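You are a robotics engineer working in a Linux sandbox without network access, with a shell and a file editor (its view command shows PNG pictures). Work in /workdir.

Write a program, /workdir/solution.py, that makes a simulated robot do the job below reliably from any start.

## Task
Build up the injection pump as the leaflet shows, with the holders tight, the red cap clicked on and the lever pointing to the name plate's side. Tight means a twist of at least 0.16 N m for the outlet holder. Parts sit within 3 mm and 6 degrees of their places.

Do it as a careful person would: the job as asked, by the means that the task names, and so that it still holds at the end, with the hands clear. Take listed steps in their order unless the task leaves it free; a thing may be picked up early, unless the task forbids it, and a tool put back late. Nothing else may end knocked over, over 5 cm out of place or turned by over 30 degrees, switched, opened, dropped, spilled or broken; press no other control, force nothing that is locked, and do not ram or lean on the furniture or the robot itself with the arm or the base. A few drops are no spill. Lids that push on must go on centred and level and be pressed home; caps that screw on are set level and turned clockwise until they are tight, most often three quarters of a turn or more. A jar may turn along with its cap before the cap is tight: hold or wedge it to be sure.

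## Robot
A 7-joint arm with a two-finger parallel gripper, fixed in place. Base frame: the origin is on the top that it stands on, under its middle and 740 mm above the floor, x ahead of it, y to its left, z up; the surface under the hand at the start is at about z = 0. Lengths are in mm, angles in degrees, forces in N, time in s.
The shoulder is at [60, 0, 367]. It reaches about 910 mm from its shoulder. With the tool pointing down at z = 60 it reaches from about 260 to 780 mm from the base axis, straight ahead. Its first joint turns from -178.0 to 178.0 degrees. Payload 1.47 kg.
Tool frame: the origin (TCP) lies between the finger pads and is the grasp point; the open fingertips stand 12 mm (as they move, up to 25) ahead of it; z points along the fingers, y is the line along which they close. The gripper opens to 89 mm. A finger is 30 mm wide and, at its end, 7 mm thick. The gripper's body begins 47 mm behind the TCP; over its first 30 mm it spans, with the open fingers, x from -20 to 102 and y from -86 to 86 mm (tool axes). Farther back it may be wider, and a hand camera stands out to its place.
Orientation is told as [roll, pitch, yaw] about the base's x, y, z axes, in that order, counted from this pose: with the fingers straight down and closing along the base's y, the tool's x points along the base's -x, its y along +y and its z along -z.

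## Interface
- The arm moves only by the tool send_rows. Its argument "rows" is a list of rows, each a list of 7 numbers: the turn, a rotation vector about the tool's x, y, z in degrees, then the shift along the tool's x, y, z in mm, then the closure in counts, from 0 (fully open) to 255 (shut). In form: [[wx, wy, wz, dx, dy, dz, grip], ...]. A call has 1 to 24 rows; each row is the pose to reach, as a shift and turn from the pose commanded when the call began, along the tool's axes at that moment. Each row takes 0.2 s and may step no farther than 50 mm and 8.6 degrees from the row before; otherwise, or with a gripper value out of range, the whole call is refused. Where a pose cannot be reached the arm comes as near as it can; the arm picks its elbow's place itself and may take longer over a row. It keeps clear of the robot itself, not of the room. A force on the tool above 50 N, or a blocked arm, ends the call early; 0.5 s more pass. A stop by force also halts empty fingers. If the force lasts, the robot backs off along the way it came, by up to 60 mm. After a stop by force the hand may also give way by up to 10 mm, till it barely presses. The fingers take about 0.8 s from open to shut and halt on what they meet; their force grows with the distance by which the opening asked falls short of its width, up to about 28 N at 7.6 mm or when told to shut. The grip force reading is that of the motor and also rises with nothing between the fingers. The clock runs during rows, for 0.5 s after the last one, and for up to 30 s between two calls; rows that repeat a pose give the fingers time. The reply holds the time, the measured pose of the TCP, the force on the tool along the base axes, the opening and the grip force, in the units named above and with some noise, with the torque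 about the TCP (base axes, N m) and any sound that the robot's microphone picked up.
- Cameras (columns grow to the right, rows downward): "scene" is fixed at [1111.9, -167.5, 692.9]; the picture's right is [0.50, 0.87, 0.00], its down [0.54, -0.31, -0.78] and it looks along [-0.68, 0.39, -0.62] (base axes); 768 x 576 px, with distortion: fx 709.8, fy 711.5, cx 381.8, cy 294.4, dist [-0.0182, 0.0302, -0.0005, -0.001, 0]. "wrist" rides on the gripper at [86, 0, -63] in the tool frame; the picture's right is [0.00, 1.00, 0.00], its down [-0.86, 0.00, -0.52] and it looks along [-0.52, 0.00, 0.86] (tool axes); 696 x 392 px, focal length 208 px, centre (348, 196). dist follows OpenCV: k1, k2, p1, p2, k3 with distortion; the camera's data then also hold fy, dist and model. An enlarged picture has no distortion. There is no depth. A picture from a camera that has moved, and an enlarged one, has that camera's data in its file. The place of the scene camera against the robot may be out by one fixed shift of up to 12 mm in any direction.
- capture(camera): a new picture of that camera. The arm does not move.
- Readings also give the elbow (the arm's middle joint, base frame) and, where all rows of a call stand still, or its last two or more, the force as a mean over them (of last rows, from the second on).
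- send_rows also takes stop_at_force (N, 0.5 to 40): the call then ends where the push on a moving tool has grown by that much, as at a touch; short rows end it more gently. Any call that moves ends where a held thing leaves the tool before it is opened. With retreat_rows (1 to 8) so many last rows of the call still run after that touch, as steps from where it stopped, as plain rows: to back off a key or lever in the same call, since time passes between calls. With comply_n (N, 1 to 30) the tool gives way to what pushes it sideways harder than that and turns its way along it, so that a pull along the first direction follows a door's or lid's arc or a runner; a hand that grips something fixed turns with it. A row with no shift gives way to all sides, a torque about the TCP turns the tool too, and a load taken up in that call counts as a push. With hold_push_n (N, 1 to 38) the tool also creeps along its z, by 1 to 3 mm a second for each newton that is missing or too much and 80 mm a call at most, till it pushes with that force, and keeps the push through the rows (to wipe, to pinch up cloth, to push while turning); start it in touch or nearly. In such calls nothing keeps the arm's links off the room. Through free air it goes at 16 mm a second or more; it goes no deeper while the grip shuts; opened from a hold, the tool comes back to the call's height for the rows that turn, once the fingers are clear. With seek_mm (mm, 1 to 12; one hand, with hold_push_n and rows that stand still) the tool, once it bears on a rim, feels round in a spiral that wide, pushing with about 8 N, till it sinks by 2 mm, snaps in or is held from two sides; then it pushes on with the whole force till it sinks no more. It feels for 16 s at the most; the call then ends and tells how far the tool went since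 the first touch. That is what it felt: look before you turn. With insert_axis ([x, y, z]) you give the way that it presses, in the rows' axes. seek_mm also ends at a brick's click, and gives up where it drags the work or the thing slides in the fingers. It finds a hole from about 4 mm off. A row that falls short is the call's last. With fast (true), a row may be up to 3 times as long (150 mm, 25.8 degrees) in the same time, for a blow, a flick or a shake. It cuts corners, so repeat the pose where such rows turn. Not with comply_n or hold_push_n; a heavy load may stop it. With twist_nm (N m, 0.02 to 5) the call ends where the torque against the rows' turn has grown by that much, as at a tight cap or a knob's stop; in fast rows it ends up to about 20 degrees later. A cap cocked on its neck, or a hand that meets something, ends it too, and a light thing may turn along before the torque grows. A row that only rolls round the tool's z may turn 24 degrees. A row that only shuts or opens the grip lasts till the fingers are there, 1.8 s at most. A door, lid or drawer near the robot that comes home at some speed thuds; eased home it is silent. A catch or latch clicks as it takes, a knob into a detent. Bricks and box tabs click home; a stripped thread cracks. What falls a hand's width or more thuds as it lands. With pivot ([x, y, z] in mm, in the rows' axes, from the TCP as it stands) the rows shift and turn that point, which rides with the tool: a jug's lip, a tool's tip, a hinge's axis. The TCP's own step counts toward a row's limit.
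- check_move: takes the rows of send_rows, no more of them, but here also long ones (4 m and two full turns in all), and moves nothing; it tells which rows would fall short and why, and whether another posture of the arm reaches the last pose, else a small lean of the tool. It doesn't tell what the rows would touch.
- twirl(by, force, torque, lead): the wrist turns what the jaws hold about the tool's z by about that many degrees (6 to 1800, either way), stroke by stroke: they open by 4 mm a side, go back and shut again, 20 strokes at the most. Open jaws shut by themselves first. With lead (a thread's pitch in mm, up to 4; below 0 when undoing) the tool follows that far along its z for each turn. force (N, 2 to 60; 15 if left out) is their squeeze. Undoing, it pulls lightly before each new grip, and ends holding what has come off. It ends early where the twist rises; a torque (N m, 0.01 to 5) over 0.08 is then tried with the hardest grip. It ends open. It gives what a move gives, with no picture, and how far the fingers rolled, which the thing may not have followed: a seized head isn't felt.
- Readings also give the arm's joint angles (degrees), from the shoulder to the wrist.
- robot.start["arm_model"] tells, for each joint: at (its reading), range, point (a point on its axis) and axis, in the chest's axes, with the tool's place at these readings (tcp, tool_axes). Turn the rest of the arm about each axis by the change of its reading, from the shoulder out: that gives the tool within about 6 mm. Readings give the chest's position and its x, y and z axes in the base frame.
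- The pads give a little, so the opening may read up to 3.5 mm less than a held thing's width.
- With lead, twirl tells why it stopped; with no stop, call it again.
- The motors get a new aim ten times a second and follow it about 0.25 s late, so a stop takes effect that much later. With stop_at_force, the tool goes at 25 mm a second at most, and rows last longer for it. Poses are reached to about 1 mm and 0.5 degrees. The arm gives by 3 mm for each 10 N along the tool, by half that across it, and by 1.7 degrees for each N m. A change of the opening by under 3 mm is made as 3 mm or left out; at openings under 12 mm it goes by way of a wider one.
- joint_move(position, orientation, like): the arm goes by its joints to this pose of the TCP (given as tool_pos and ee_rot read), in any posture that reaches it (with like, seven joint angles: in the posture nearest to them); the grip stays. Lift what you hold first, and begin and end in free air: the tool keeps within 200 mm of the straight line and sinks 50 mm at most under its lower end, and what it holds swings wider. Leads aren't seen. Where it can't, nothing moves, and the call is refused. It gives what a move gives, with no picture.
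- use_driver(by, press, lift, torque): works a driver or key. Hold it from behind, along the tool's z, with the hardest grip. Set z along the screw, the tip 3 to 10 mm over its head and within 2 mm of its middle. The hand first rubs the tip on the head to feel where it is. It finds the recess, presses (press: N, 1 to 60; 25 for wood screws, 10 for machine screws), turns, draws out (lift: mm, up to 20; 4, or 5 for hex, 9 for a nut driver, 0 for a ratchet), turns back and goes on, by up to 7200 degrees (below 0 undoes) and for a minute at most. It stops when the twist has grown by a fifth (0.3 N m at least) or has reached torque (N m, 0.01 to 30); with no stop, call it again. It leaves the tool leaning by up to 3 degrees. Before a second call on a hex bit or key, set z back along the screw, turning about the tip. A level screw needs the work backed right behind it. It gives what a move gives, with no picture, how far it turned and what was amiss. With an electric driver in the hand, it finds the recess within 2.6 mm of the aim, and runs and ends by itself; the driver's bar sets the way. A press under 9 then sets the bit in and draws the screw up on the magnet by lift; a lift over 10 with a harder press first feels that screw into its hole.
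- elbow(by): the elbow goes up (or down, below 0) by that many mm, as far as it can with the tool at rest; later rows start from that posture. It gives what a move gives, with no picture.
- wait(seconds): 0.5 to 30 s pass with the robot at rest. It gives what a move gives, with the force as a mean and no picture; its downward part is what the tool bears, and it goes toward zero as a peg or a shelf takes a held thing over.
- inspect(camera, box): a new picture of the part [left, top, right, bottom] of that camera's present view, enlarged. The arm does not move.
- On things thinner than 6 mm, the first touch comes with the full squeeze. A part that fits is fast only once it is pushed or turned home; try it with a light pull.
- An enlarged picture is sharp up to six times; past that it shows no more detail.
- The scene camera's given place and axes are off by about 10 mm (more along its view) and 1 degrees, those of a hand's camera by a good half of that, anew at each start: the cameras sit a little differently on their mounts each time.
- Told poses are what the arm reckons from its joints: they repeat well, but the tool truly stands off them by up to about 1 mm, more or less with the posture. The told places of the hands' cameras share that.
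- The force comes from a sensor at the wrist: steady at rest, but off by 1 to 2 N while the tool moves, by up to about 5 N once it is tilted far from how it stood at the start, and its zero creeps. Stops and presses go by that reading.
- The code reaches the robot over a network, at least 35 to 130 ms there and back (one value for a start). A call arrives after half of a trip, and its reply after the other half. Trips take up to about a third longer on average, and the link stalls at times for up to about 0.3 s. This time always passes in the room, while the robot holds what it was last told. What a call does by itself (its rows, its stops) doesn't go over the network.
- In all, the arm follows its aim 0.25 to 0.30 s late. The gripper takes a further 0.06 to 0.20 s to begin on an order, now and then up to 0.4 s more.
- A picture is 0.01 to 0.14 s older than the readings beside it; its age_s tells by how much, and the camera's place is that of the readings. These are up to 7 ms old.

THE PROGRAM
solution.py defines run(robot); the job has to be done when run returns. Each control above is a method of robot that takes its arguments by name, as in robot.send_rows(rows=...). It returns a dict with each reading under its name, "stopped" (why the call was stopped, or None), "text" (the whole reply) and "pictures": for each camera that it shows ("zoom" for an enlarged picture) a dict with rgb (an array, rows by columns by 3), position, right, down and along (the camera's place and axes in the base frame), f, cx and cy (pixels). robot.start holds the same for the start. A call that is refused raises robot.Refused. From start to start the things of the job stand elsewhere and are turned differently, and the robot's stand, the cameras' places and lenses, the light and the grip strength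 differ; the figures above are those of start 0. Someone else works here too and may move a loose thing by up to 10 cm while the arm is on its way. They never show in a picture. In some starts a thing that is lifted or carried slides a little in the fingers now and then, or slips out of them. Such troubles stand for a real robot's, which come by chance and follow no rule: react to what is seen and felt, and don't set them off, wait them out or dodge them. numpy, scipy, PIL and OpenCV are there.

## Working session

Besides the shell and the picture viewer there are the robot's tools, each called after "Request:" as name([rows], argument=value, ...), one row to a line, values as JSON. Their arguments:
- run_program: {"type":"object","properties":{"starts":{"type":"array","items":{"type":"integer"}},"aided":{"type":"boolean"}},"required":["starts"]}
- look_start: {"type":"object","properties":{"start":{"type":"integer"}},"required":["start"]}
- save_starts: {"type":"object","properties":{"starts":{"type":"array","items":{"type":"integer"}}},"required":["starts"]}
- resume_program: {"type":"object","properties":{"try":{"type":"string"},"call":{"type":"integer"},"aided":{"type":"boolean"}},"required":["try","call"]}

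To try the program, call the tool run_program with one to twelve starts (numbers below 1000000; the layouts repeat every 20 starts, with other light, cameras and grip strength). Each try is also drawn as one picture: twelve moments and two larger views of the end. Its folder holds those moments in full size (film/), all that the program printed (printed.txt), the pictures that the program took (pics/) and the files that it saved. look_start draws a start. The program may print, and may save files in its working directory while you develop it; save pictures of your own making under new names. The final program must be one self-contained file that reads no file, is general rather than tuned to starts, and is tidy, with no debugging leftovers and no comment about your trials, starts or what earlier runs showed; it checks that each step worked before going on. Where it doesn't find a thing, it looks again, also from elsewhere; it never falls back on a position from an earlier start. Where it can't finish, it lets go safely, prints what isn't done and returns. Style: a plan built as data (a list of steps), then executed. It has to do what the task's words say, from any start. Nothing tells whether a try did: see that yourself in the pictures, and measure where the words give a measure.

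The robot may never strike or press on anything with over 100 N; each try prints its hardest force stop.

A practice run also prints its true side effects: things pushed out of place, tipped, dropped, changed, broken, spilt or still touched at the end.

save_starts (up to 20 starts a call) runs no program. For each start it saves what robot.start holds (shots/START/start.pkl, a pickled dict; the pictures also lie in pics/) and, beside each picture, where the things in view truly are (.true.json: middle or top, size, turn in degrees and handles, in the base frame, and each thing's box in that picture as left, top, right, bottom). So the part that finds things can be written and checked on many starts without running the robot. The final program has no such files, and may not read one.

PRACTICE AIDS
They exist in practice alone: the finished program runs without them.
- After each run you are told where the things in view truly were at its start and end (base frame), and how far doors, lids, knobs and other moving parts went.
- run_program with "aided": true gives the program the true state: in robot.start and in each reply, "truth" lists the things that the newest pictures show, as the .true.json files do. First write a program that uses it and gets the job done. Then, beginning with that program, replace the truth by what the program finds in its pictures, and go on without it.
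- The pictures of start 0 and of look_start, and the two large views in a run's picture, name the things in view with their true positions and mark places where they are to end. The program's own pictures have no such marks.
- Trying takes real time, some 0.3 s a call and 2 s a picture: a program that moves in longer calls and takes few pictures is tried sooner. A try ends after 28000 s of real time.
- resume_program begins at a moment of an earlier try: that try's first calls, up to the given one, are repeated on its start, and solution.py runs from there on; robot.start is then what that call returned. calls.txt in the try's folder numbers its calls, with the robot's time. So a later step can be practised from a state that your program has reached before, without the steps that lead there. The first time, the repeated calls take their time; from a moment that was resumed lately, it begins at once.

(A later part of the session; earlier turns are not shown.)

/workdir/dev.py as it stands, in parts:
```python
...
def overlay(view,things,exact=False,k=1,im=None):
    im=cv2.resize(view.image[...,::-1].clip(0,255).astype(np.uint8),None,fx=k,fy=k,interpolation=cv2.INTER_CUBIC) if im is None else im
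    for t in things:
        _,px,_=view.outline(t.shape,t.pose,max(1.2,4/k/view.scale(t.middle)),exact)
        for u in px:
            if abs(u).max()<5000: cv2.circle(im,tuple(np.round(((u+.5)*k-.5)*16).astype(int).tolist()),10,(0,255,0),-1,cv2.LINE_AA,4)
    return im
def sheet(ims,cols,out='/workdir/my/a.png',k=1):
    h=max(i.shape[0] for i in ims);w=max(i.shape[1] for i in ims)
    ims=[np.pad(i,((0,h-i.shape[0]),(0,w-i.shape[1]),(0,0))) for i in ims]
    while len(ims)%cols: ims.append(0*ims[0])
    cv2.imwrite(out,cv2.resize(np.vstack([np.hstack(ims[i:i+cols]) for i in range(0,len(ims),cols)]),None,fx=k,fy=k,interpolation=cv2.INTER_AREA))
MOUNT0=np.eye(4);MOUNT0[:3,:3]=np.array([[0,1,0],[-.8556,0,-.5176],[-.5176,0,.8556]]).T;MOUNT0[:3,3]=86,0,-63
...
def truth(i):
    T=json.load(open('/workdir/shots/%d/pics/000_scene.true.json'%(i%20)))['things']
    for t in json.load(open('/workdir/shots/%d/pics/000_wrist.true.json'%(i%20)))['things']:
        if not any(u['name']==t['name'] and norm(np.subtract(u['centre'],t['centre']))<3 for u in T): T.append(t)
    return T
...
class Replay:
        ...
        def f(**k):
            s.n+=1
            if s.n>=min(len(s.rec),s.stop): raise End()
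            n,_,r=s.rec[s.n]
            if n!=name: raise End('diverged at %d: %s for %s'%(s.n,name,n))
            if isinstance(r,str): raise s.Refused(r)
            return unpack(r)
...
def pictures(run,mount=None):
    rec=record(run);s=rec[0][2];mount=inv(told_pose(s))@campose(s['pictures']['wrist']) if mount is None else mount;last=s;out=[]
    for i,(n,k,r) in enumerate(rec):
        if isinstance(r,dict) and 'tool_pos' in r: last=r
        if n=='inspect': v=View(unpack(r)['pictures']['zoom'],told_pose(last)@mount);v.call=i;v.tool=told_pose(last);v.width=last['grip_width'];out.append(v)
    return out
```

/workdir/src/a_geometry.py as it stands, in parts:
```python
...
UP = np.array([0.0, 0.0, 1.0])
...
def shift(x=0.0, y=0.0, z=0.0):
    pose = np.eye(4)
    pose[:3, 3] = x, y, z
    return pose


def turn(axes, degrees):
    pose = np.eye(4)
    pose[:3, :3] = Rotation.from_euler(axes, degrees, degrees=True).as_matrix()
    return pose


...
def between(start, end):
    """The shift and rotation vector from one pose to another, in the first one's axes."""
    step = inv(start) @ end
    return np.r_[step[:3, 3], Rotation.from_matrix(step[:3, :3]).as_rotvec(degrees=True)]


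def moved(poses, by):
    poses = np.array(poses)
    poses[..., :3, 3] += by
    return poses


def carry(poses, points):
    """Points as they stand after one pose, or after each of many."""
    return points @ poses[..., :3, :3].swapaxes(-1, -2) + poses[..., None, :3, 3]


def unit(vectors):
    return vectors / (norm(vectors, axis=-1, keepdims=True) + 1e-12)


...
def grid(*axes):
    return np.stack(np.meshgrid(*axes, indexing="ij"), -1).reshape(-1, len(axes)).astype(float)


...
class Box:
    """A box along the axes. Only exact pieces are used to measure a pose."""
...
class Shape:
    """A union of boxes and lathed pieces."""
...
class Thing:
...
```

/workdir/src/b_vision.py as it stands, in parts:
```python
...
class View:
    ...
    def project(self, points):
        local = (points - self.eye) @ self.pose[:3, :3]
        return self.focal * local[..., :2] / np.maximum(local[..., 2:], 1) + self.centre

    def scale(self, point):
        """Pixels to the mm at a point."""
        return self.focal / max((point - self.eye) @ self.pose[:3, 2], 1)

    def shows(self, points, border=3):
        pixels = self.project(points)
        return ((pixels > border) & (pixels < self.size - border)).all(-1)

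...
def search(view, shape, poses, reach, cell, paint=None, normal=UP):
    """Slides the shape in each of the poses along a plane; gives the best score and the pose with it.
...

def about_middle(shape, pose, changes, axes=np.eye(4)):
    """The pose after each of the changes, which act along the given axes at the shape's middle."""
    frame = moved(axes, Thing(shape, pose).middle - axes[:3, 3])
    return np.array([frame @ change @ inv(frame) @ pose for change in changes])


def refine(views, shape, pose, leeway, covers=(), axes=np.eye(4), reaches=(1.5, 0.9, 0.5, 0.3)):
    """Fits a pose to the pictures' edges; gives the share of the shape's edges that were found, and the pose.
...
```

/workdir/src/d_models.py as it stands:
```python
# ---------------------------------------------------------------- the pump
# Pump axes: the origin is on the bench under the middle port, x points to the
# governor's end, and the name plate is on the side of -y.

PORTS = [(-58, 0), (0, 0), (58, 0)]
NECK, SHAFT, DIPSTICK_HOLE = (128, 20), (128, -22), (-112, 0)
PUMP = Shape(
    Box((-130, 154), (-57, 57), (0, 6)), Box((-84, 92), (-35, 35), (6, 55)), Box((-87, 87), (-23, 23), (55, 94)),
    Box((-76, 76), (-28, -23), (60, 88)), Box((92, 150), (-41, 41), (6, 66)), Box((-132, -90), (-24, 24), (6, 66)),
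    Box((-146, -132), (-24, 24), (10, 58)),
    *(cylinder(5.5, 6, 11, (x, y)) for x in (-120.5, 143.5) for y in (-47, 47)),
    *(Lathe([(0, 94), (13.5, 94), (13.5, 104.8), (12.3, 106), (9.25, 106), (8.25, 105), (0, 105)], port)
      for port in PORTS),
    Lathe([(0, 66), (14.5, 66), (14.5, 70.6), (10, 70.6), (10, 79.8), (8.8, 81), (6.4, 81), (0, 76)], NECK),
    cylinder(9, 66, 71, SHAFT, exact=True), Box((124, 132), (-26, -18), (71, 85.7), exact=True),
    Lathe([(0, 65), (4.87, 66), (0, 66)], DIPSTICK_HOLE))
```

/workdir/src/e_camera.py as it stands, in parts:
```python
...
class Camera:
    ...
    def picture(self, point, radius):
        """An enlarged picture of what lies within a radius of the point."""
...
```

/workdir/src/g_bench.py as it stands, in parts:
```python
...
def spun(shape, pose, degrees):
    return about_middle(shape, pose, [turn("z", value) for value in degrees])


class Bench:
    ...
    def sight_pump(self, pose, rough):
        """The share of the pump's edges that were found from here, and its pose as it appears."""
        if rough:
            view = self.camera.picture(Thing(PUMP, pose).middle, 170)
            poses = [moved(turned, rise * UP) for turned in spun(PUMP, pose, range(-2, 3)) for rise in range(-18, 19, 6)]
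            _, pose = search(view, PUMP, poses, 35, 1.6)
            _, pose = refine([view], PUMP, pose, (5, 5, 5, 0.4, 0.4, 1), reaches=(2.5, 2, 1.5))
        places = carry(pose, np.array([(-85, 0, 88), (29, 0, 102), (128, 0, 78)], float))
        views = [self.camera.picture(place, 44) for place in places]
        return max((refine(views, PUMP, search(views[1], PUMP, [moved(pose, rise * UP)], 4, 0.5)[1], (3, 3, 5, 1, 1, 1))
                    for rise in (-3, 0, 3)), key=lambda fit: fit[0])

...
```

```bash
cd /workdir; python - <<'E'
from dev import *
for r in ['015_start22','015_start46']: print(np.load('runs/%s/small.npy'%r))
ims=[]
for r in ['22','41','44','46','47','48']:
    m,P=pickle.load(open('runs/015_start%s/calib.pkl'%r,'rb'));V=pictures('015_start'+r,m);print(r,P[:3,3],between(MOUNT0,m));ims.append(V[-1].image[...,::-1].astype(np.uint8))
V=pictures('015_start41');ims+=[V[i].image[...,::-1].astype(np.uint8) for i in (5,9,13)]
sheet(ims,3,k=.8)
E
```

```text
[[  0.     0.     0.     0.     0.    -0.     0.    -0.    -0.  ]
 [  0.5    0.     0.     0.     0.    -0.     0.    -0.    -0.  ]
 [  0.     0.     0.     0.     0.    -0.     0.    -0.    -0.  ]
 [  0.5    0.     0.     0.     0.    -0.     0.    -0.    -0.  ]
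 [  0.    -0.7    0.     0.39  -0.9    0.09   0.    -0.    -0.  ]
 [  0.     0.     1.     0.     0.     0.     0.    -0.    -0.  ]
 [ -1.5    1.     0.    -1.55   0.8    0.85   0.    -0.    -0.  ]
 [  0.     0.    10.     0.66  -0.03   9.75   0.    -0.    -0.  ]
 [  0.3    0.3    0.    -0.14   0.2    0.17   0.    -0.    -0.  ]
 [  0.     0.     0.    -0.     0.     0.     0.    -0.    -0.  ]
 [  0.     0.   -10.     0.24   0.63 -10.45   0.    -0.    -0.  ]
 [  0.     0.     0.     0.02  -0.1    0.32   0.    -0.    -0.  ]]
[[  0.     0.     0.     0.1    0.1   -0.     0.    -0.     0.  ]
 [  0.5    0.     0.    -0.1    0.     0.     0.    -0.     0.  ]
 [  0.     0.     0.     0.1   -0.    -0.     0.    -0.     0.  ]
 [  0.5    0.     0.     1.4    0.5    0.03   0.    -0.     0.  ]
 [  0.    -0.7    0.    -0.5   -1.     0.02   0.    -0.     0.  ]
 [  0.     0.     1.     0.06   0.3    1.2    0.    -0.     0.  ]
 [ -1.5    1.     0.    -1.81   0.8   -0.11   0.    -0.     0.  ]
 [  0.     0.    10.     0.7   -0.22  10.18   0.    -0.     0.  ]
 [  0.3    0.3    0.    -0.01   0.    -0.2    0.    -0.     0.  ]
 [  0.     0.     0.     0.    -0.     0.1    0.    -0.     0.  ]
 [  0.     0.   -10.     0.21   0.42 -10.12   0.    -0.     0.  ]
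 [  0.     0.     0.    -0.1    0.1    0.01   0.    -0.     0.  ]]
22 [389.49 324.72   0.52] [-8.41  2.08 11.13  0.19 -0.02  0.36]
41 [340.23 324.02   0.17] [-5.47  3.74  1.14 -0.41 -0.06 -0.31]
44 [340.2  324.48  -0.16] [ 3.54  1.77 -7.55  0.08  0.05  0.43]
46 [434.81  24.66   0.02] [ 3.32  5.57 -6.48 -0.24  0.19 -0.25]
47 [390.37 325.63  -0.2 ] [-0.34 -4.53  9.53  0.19  0.21 -0.21]
48 [341.01 274.27   0.46] [-4.54 -3.84 -0.16  0.19  0.12 -0.64]
```

View /workdir/my/a.png

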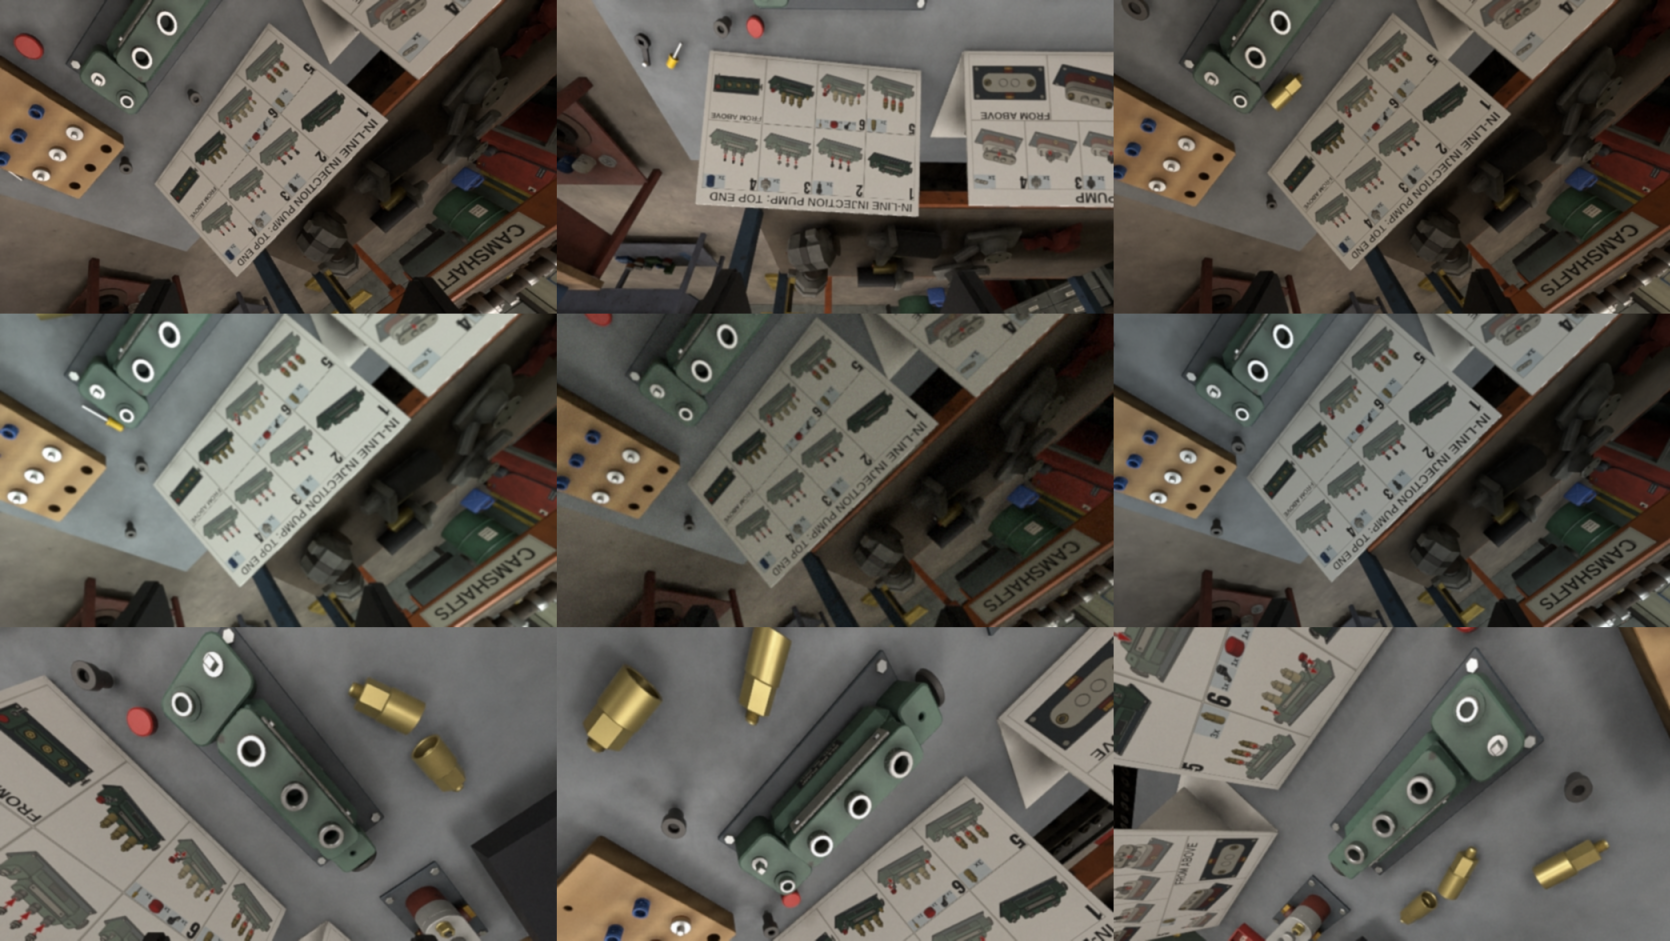

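```bash
cd /workdir; cat > t16.py <<'E'
from dev import *
for run in ['015_start41','015_start46']:
    m,P=pickle.load(open('runs/%s/calib.pkl'%run,'rb'));V=pictures(run);VT=pictures(run,m)
    for i in (1,5,9):
        v=V[i];app=v.pose@inv(VT[i].pose)@P
        pose=V[1].pose@inv(VT[1].pose)@P;pose=shift(*pose[:3,3])@turn('z',np.degrees(np.arctan2(pose[1,0],pose[0,0])))
        poses = [moved(turned, rise * UP) for turned in spun(PUMP, pose, range(-2, 3)) for rise in range(-18, 19, 6)]
        s,p1=search(v,PUMP,poses,35,1.6);sh,p2=refine([v],PUMP,p1,(5,5,5,.4,.4,1),reaches=(2.5,2,1.5))
        print(run,i,'apparent',between(P,app),'search %.2f'%s,between(app,p1),'ref %.2f'%sh,between(app,p2),v.scale(P[:3,3]))
E
python t16.py
```

```text
015_start41 1 apparent [ 0.04 10.22 -1.68  0.47  0.09 -0.16] search 0.66 [-0.01 -0.01  0.   -0.47 -0.07  0.  ] ref 0.74 [ 0.02 -0.66 -0.27 -0.42 -0.1  -0.05] 0.9557937501188027
015_start41 5 apparent [ -0.08 -10.15  -1.57  -0.47  -0.09  -0.16] search 0.60 [ 1.11 -1.    5.88  0.47  0.12 -2.  ] ref 0.48 [ 1.41 -0.88  4.01  0.52  0.1  -1.55] 0.9480937017433886
015_start41 9 apparent [-10.8   -0.34   0.15  -0.13   0.49   0.02] search 0.65 [-0.45 -9.47 16.16  0.12 -0.47  0.82] ref 0.45 [-0.6  -9.28 15.51  0.13 -0.46  0.66] 0.949613151298668
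015_start46 1 apparent [-4.54  3.76 -8.74  0.26 -0.02 -0.35] search 0.69 [ 0.02  0.   -0.   -0.26  0.05 -0.  ] ref 0.69 [ 0.03 -0.6  -0.44 -0.24  0.07  0.03] 0.9422315306587377
015_start46 5 apparent [ 4.52 -3.69 -8.65 -0.26  0.02 -0.35] search 0.62 [-0.08 -1.11  5.9   0.26  0.01  0.  ] ref 0.68 [ 0.1  -0.    0.49  0.22  0.06  0.07] 0.9782234576234556
015_start46 9 apparent [ 1.54  4.47 -9.39 -0.11 -0.26 -0.33] search 0.54 [12.68  0.79 18.59  0.11  0.29 -0.02] ref 0.38 [12.34  0.68 17.33  0.14  0.17  0.  ] 0.9568851298947811
```

```bash
cd /workdir; cat > t16.py <<'E'
from dev import *
MARKS=Shape(*(p for p in PUMP.pieces if p.exact))
for run in sorted(glob.glob('runs/01[45]_*/calib.pkl')):
    run=run.split('/')[1]
    m,P=pickle.load(open('runs/%s/calib.pkl'%run,'rb'));V=pictures(run);VT=pictures(run,m)
    I=[i for i,v in enumerate(V[:-13]) if i>0 and .8<v.scale(P[:3,3])<1.3];out=[]
    for i in I:
        v=V[i];app=v.pose@inv(VT[i].pose)@P
        pose=V[1].pose@inv(VT[1].pose)@P;pose=shift(*pose[:3,3])@turn('z',np.degrees(np.arctan2(pose[1,0],pose[0,0]))+.7)
        t=time.time()
        poses = [moved(turned, rise * UP) for turned in spun(MARKS, pose, range(-3, 4)) for rise in range(-24, 25, 6)]
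        s,p1=search(v,MARKS,poses,35,1.2);sh,p2=refine([v],PUMP,p1,(5,5,5,.4,.4,1),reaches=(2.5,2,1.5))
        out.append('%.2f %.1f|%.2f %.1f'%(s,norm(between(app,p1)[:3]),sh,norm(between(app,p2)[:3])))
    print(run,out,round(time.time()-t,1))
E
python t16.py
```

```text
014_start0 ['0.81 0.2|0.78 0.5', '0.86 4.9|0.55 2.3', '0.80 2.1|0.77 0.5', '0.76 17.7|0.47 14.7', '0.75 16.0|0.47 14.1'] 0.9
014_start23 ['0.85 1.1|0.73 1.1', '0.88 0.7|0.68 0.4', '0.78 0.6|0.80 1.2', '0.82 1.5|0.75 0.7', '0.83 0.8|0.76 0.7'] 0.9
014_start5 ['0.83 1.1|0.71 0.8', '0.82 10.6|0.55 7.4', '0.79 0.5|0.77 2.4', '0.82 9.9|0.53 6.7', '0.78 2.7|0.75 1.3'] 0.8
015_start22 ['0.84 0.2|0.72 0.7', '0.86 4.9|0.68 0.6'] 0.9
015_start41 ['0.82 0.9|0.75 1.1', '0.81 6.1|0.50 4.8', '0.79 18.6|0.47 15.9', '0.76 10.6|0.47 8.3', '0.72 15.9|0.39 15.6', '0.84 0.4|0.70 0.5'] 0.9
015_start44 ['0.85 1.1|0.71 1.2', '0.82 6.5|0.71 0.7'] 0.8
015_start46 ['0.85 0.2|0.68 0.6', '0.83 6.0|0.66 0.6', '0.73 14.5|0.42 12.9', '0.74 9.1|0.62 4.6'] 0.9
015_start47 ['0.82 1.7|0.69 0.7', '0.86 0.5|0.72 0.6'] 0.8
015_start48 ['0.84 1.8|0.70 1.3', '0.84 1.4|0.69 0.6'] 0.9
```

```bash
cd /workdir; cat > t16.py <<'E'
from dev import *
for run in sorted(glob.glob('runs/01[45]_*/calib.pkl')):
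    run=run.split('/')[1]
    m,P=pickle.load(open('runs/%s/calib.pkl'%run,'rb'));V=pictures(run);VT=pictures(run,m)
    I=[i for i,v in enumerate(V[:-13]) if i>0 and .8<v.scale(P[:3,3])<1.3];out=[]
    for i in I:
        v=V[i];app=v.pose@inv(VT[i].pose)@P
        pose=V[1].pose@inv(VT[1].pose)@P;pose=shift(*pose[:3,3])@turn('z',np.degrees(np.arctan2(pose[1,0],pose[0,0]))+.7)
        t=time.time()
        fits=[refine([v],PUMP,search(v,PUMP,spun(PUMP,moved(pose,rise*UP),range(-3,4)),35,1.4)[1],(5,5,5,.4,.4,1),reaches=(3,2.5,2,1.5)) for rise in range(-24,25,4)]
        sh,p2=max(fits,key=lambda f:f[0])
        out.append('%.2f %.1f (%d)'%(sh,norm(between(app,p2)[:3]),sum(norm(between(app,f[1])[:3])<2.5 for f in fits)))
    print(run,out,round(time.time()-t,1))
E
python t16.py
```

```text
014_start0 ['0.80 0.4 (4)', '0.69 0.1 (4)', '0.78 1.4 (4)', '0.76 1.0 (4)', '0.78 0.3 (5)'] 3.2
014_start23 ['0.74 0.5 (5)', '0.70 0.8 (4)', '0.80 2.4 (5)', '0.76 0.7 (3)', '0.77 0.8 (4)'] 2.9
014_start5 ['0.71 1.0 (4)', '0.72 0.9 (4)', '0.77 3.5 (2)', '0.76 0.8 (4)', '0.75 1.3 (3)'] 2.7
015_start22 ['0.74 0.5 (5)', '0.68 0.7 (4)'] 2.9
015_start41 ['0.75 0.9 (3)', '0.53 1.9 (2)', '0.76 0.9 (3)', '0.54 1.7 (1)', '0.46 1.5 (1)', '0.71 1.4 (5)'] 2.9
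015_start44 ['0.71 1.2 (4)', '0.71 0.9 (4)'] 3.1
015_start46 ['0.69 1.6 (4)', '0.69 1.4 (4)', '0.63 2.8 (1)', '0.70 2.0 (3)'] 3.0
015_start47 ['0.70 0.6 (5)', '0.73 0.5 (5)'] 3.1
015_start48 ['0.70 1.4 (5)', '0.70 1.2 (4)'] 3.4
```

```bash
cd /workdir; sed -i 's/search(v,PUMP,spun(PUMP,moved(pose,rise\*UP),range(-3,4)),35,1.4)/search(v,MARKS,spun(MARKS,moved(pose,rise*UP),range(-3,4)),35,1.0)/; s/^for run in sorted/MARKS=Shape(*(p for p in PUMP.pieces if p.exact))\nfor run in sorted/' t16.py; python t16.py
```

```text
014_start0 ['0.79 1.5 (4)', '0.69 0.2 (4)', '0.78 2.0 (5)', '0.76 1.6 (4)', '0.78 0.3 (5)'] 2.3
014_start23 ['0.73 1.1 (5)', '0.70 0.8 (5)', '0.79 0.8 (5)', '0.76 0.7 (4)', '0.76 0.9 (5)'] 2.3
014_start5 ['0.70 1.0 (4)', '0.72 0.9 (3)', '0.77 2.6 (1)', '0.75 0.8 (4)', '0.75 1.3 (3)'] 2.4
015_start22 ['0.73 0.5 (5)', '0.69 0.6 (4)'] 2.4
015_start41 ['0.75 1.2 (4)', '0.66 1.8 (3)', '0.76 0.7 (3)', '0.66 2.7 (1)', '0.53 1.6 (2)', '0.72 1.4 (5)'] 2.5
015_start44 ['0.70 1.2 (4)', '0.73 1.0 (5)'] 2.4
015_start46 ['0.70 1.6 (4)', '0.69 1.0 (5)', '0.64 1.1 (1)', '0.69 1.7 (3)'] 2.2
015_start47 ['0.69 0.6 (5)', '0.73 0.5 (5)'] 2.3
015_start48 ['0.70 1.4 (5)', '0.71 0.5 (5)'] 2.2
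```

```bash
cd /workdir; cat > t17.py <<'E'
from dev import *
MARKS=Shape(*(p for p in PUMP.pieces if p.exact))
run='015_start41'
m,P=pickle.load(open('runs/%s/calib.pkl'%run,'rb'));V=pictures(run);VT=pictures(run,m);ims=[]
for i in (5,17):
    v=V[i];app=v.pose@inv(VT[i].pose)@P
    print(refine([v],PUMP,app,(5,5,5,.4,.4,1),reaches=(3,2.5,2,1.5))[0],[round(search(v,MARKS,[p],10,1.)[0],2) for p in spun(MARKS,app,range(-3,4))])
    ims.append(overlay(v,[Thing(PUMP,app)],k=1.4))
sheet(ims,2)
E
python t17.py
```

```text
0.6683168316831684 [0.55, 0.65, 0.76, 0.85, 0.78, 0.65, 0.57]
0.6460176991150443 [0.51, 0.6, 0.71, 0.77, 0.7, 0.59, 0.51]
```

View /workdir/my/a.png

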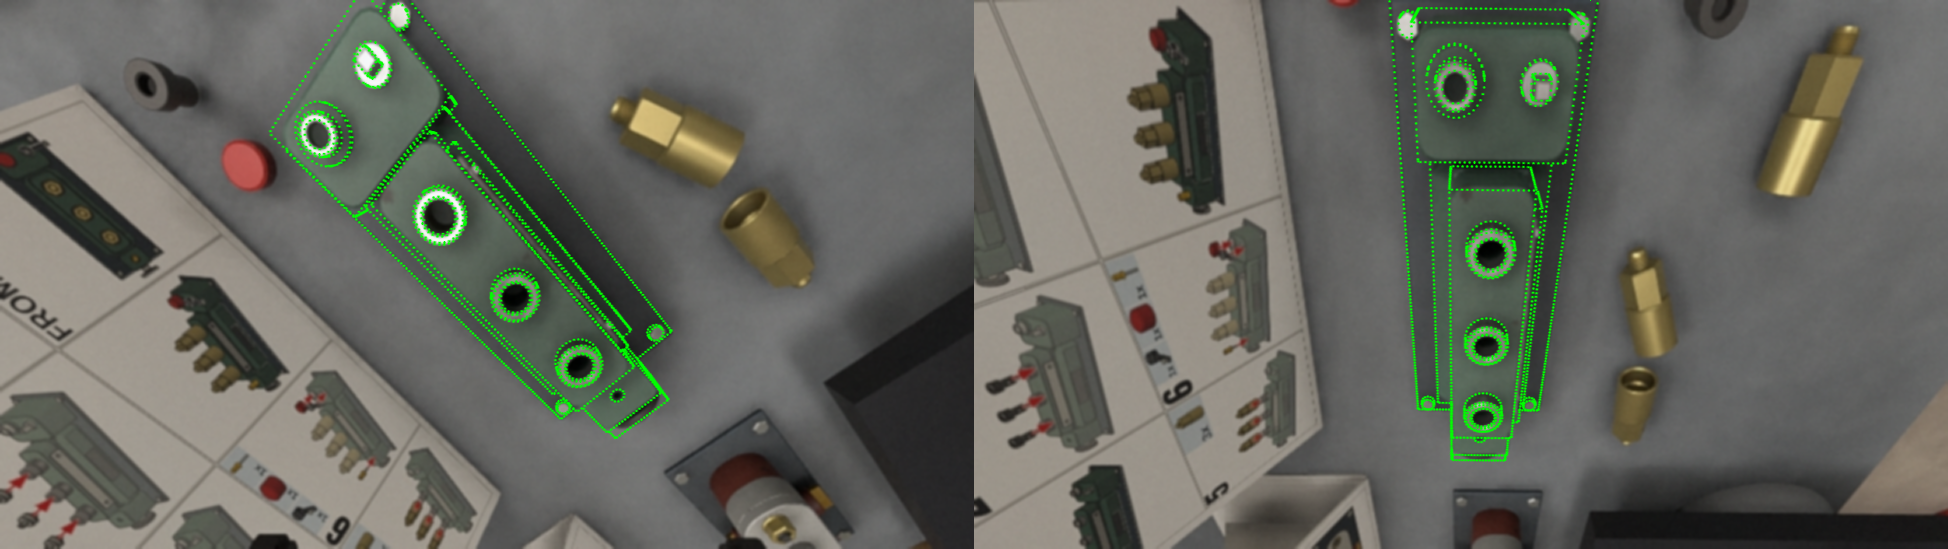

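```bash
cd /workdir; cat > t16.py <<'E'
from dev import *
MARKS=Shape(*(p for p in PUMP.pieces if p.exact))
for run in sorted(glob.glob('runs/01[45]_*/calib.pkl')):
    run=run.split('/')[1]
    m,P=pickle.load(open('runs/%s/calib.pkl'%run,'rb'));V=pictures(run);VT=pictures(run,m)
    I=[i for i,v in enumerate(V[:-13]) if i>0 and .8<v.scale(P[:3,3])<1.3];out=[]
    for i in I:
        v=V[i];app=v.pose@inv(VT[i].pose)@P
        pose=V[1].pose@inv(VT[1].pose)@P;pose=shift(*pose[:3,3])@turn('z',np.degrees(np.arctan2(pose[1,0],pose[0,0]))+.7)
        t=time.time()
        pose=search(v,PUMP,[pose],40,2.5)[1];ray=unit(v.eye-Thing(MARKS,pose).middle)
        fits=[refine([v],PUMP,search(v,MARKS,spun(MARKS,moved(pose,step*ray),range(-3,4)),8,1.0)[1],(5,5,5,.4,.4,1),reaches=(3,2.5,2,1.5)) for step in range(-28,29,4)]
        sh,p2=max(fits,key=lambda f:f[0])
        out.append('%.2f %.1f (%d)'%(sh,norm(between(app,p2)[:3]),sum(norm(between(app,f[1])[:3])<2.5 for f in fits)))
    print(run,out,round(time.time()-t,1))
E
python t16.py; grep -n "def \|^class " base.py meas.py | head -30; python - <<'E'
from dev import *
print([t for t in truth(0) if 'leaflet' in t['name'] or 'block' in t['name'] or 'lever' in t['name']])
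E
```

```text
014_start0 ['0.79 0.3 (4)', '0.69 0.2 (4)', '0.79 1.8 (6)', '0.77 2.5 (5)', '0.78 0.3 (5)'] 2.5
014_start23 ['0.73 0.8 (5)', '0.70 1.0 (5)', '0.80 1.7 (5)', '0.76 0.7 (5)', '0.76 0.7 (4)'] 2.4
014_start5 ['0.71 0.8 (3)', '0.71 0.8 (4)', '0.76 1.8 (3)', '0.75 0.8 (5)', '0.75 1.0 (4)'] 2.6
015_start22 ['0.73 0.5 (5)', '0.68 1.3 (4)'] 2.6
015_start41 ['0.76 1.2 (4)', '0.68 1.0 (4)', '0.76 1.3 (5)', '0.66 0.5 (3)', '0.66 2.4 (1)', '0.71 0.8 (5)'] 2.4
015_start44 ['0.70 1.2 (5)', '0.71 0.9 (5)'] 2.3
015_start46 ['0.70 1.6 (4)', '0.70 0.9 (5)', '0.64 1.2 (2)', '0.69 1.7 (4)'] 2.1
015_start47 ['0.70 1.3 (5)', '0.73 0.5 (5)'] 2.2
015_start48 ['0.70 1.4 (5)', '0.70 1.3 (5)'] 2.1
base.py:5:def rpy2R(a): return Rot.from_euler('xyz',a,degrees=True).as_matrix()@R0
base.py:6:def R2rpy(R): return Rot.from_matrix(R@R0).as_euler('xyz',degrees=True).tolist()
base.py:7:class Arm:
base.py:8:    def __init__(s,robot):
base.py:10:    def pose(s): return np.array(s.last['tool_pos'],float), rpy2R(s.last['ee_rot'])
base.py:11:    def call(s,name,show=False,**k):
base.py:16:    def go(s,p,R=None,grip=None,step=40,astep=7,show=False,**k):
base.py:26:    def snap(s,name,cam='wrist',box=None):
base.py:31:def proj(c,P):
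base.py:34:def wcam(a):
base.py:37:def look(a,name,P,half,cam=None):
base.py:43:def aim(a,P,d,yaw,pitch,roll=0,dirn=[-.25,0,.968]):
base.py:47:def tip(w): return np.sqrt(55**2-(w/2-9)**2)-29.7
base.py:48:def cnt(w): return float(np.clip(255*(1-w/88.9),0,255))
base.py:49:def brief(r): return '%s t%.0f p%s F%s T%s w%.1f g%.0f %s'%(r['stopped'],r['time'],r['tool_pos'],r['contact_force'],r['torque'],r['grip_width'],r['grasp_force'],[l for l in r['text'].split('\n') if not l.split(':')[0] in ('time','tool_pos','ee_rot','contact_force','torque','grip_width','grasp_force','joint angles','elbow','chest position','chest axes',"joints allow a turn about the tool's z of",'mean force')])
base.py:50:def jm(a,p,R,like=None):
base.py:53:def ori(yaw,pitch): return Rot.from_euler('z',yaw,degrees=True).as_matrix()@rpy2R([0,pitch,0])
meas.py:5:def L(n,d='runs/006_start0/'):
meas.py:9:def cam(c,corr,src='cam'):
meas.py:13:def pr(c,K,P):
meas.py:16:def circ(ctr,r,n=48):
meas.py:19:def edges(c,uv,n,reach,pol=0):
meas.py:32:def fit(x,model,reaches,prior=None):
meas.py:40:        def res(x,split=False):
meas.py:45:def draw(c,K,Ps,col=(0,255,0),im=None):
[{'name': 'speed lever', 'centre': [194.0, 123.0, 8.0], 'size': [22.0, 57.0, 16.0], 'yaw': 140.0, 'tilt': 0, 'foot_top_z': [0.0, 16.0], 'box': [239, 262, 275, 276]}, {'name': 'pump parts block', 'centre': [640.0, 300.0, 27.0], 'size': [150.0, 190.0, 54.0], 'yaw': 0.0, 'tilt': 0, 'foot_top_z': [0.0, 54.0], 'box': [424, 325, 618, 478]}]
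```

```bash
cd /workdir; python - <<'E'
s=open('src/g_bench.py').read()
a=s.index('        if rough:');b=s.index('        places = carry(pose, np.array([(-85')
s=s[:a]+'''        if rough:
            view = self.camera.picture(Thing(PUMP, pose).middle, 170)
            _, pose = search(view, PUMP, [pose], 40, 2.5)
            ray = unit(view.eye - Thing(PUMP_MARKS, pose).middle)
            guesses = [search(view, PUMP_MARKS, spun(PUMP, moved(pose, step * ray), range(-3, 4)), 8, 1.0)[1]
                       for step in range(-28, 29, 4)]
            _, pose = best_of(refine([view], PUMP, guess, (5, 5, 5, 0.4, 0.4, 1), reaches=(3, 2.5, 2, 1.5))
                              for guess in guesses)
'''+s[b:]
s=s.replace('''        return max((refine(views, PUMP, search(views[1], PUMP, [moved(pose, rise * UP)], 4, 0.5)[1], (3, 3, 5, 1, 1, 1))
                    for rise in (-3, 0, 3)), key=lambda fit: fit[0])''','''        guesses = [search(views[1], PUMP_MARKS, [moved(pose, rise * UP)], 4, 0.5)[1] for rise in (-3, 0, 3)]
        return best_of(refine(views, PUMP, guess, (3, 3, 5, 1, 1, 1)) for guess in guesses + [pose])''')
open('src/g_bench.py','w').write(s)
s=open('src/b_vision.py').read()
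s=s.replace('''def about_middle(''','''def best_of(fits):
    return max(fits, key=lambda fit: fit[0])


def about_middle(''')
open('src/b_vision.py','w').write(s)
open('src/d_models.py','a').write('''PUMP_MARKS = Shape(*(piece for piece in PUMP.pieces if piece.exact))\n''')
E
tail -3 src/d_models.py; cat > t17.py <<'E'
from dev import *
SH=Shape(Box((-210,210),(0,297),(-1,0),exact=True))
tr={'22':(445,576,4),'41':(404,557,-5),'44':(375,570,1),'46':(616,173,-43),'47':(449,527,1),'48':(384,475,1)};ims=[]
for r,(x,y,yaw) in tr.items():
    run='015_start'+r;m,P=pickle.load(open('runs/%s/calib.pkl'%run,'rb'));v=pictures(run,m)[-1]
    T=shift(x,y)@turn('z',yaw)
    s,p=best_of(search(v,SH,[T@shift(0,-96)@turn('x',a)],30,3) for a in range(50,72,2))
    sh,p=refine([v],SH,p,(20,20,20,5,5,5),reaches=(10,6,4,3,2))
    print(r,'%.2f %.2f'%(s,sh),between(T,p),between(P,p)[:3])
    if r in('41','46'):
        g=grid(np.arange(310,-13,-.5),np.arange(-225,225,.5),[0])[:,[1,0,2]];ims.append(cv2.remap(v.image,v.project(carry(p,g)).reshape(646,900,2).astype(np.float32),None,cv2.INTER_CUBIC)[...,::-1].clip(0,255).astype(np.uint8))
sheet(ims,2)
E
python t17.py
```

```text
    cylinder(9, 66, 71, SHAFT, exact=True), Box((124, 132), (-26, -18), (71, 85.7), exact=True),
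    Lathe([(0, 65), (4.87, 66), (0, 66)], DIPSTICK_HOLE))
PUMP_MARKS = Shape(*(piece for piece in PUMP.pieces if piece.exact))
22 0.93 0.91 [ -0.26 -98.15  11.89  58.81   0.08   0.44] [ 62.57 153.15  11.38]
41 0.93 0.90 [  -0.64 -100.44   11.54   58.63    0.37    0.32] [ 54.   133.13  11.35]
44 0.90 0.86 [ -1.99 -96.85   9.6   59.48  -1.14  -0.22] [ 34.77 148.59   9.76]
46 0.93 0.88 [ -0.54 -99.05  11.93  58.73   0.11   0.16] [ 25.79 134.07  11.9 ]
47 0.90 0.90 [  2.39 -97.31  12.07  58.83   0.09   0.38] [ 62.6  104.19  12.24]
48 0.89 0.87 [ -2.78 -95.63   9.35  59.66  -1.85  -0.42] [ 42.36 104.88   8.86]
```

View /workdir/my/a.png

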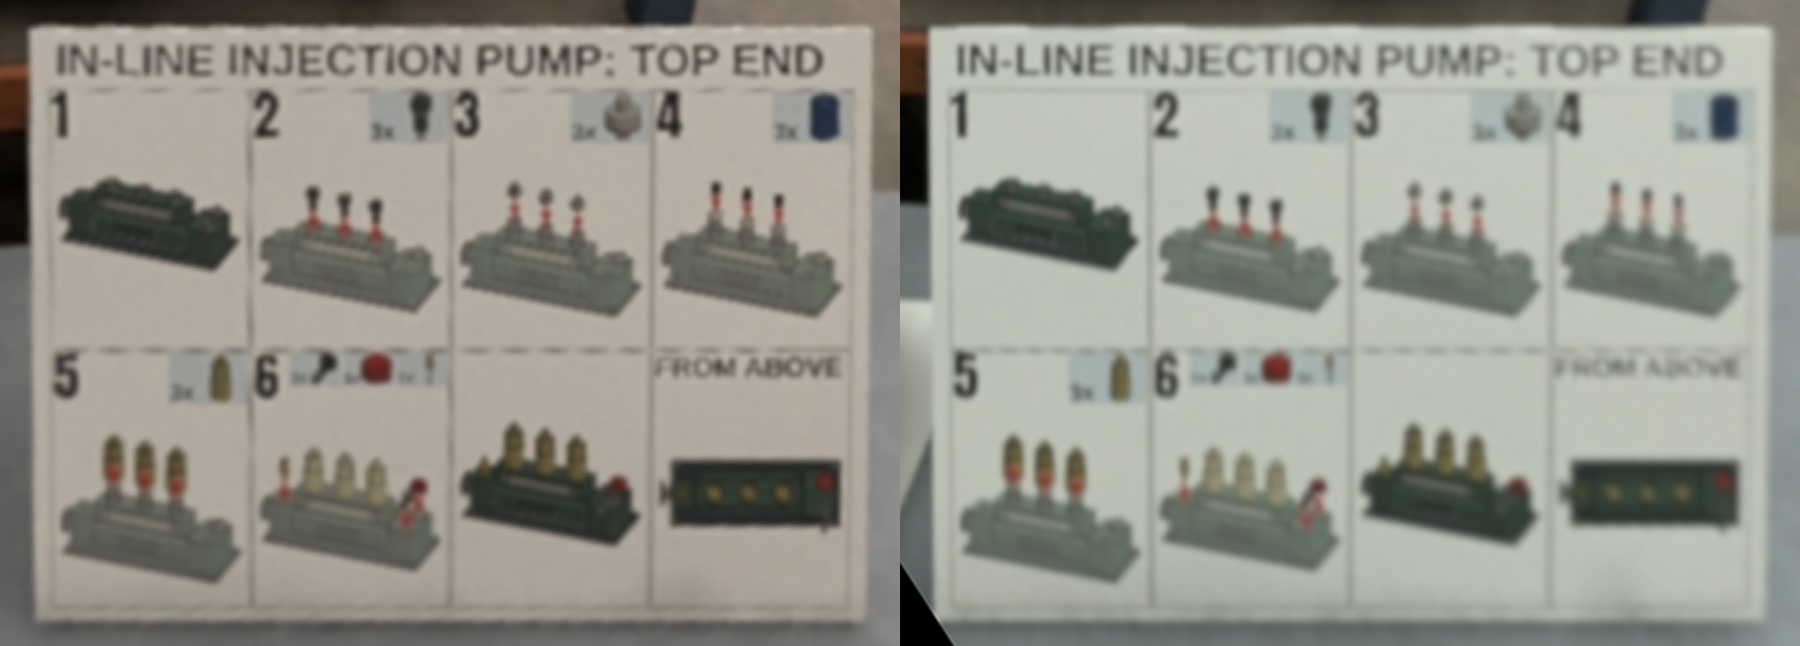

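```bash
cd /workdir; cat > t17.py <<'E'
from dev import *
ims=[]
for run in sorted(glob.glob('runs/01[45]_*/calib.pkl')):
    run=run.split('/')[1]
    m,P=pickle.load(open('runs/%s/calib.pkl'%run,'rb'));V=pictures(run,m)[-13:-1]
    g=grid(np.arange(330,-450,-2),np.arange(-450,530,2),[5])[:,[1,0,2]];W=carry(P,g).reshape(390,490,3)
    best=np.full((390,490),1e9);im=np.zeros((390,490,3),np.uint8)
    for v in V:
        d=np.where(v.shows(W),norm((W-v.eye)[...,:2],axis=-1),1e9);r=cv2.remap(cv2.GaussianBlur(v.image,(0,0),1),v.project(W).astype(np.float32),None,1)[...,::-1].clip(0,255)
        im[d<best]=r[d<best];best=np.minimum(best,d)
    for x in range(-400,501,100): im[::3,(x+450)//2]=(0,255,0) if x else (0,0,255)
    for y in range(-400,301,100): im[(330-y)//2,::3]=(0,255,0) if y else (0,0,255)
    cv2.putText(im,run,(5,15),0,.5,(255,255,0));ims.append(im)
sheet(ims,3,k=1.15)
E
python t17.py
```

```text
(no output)
```

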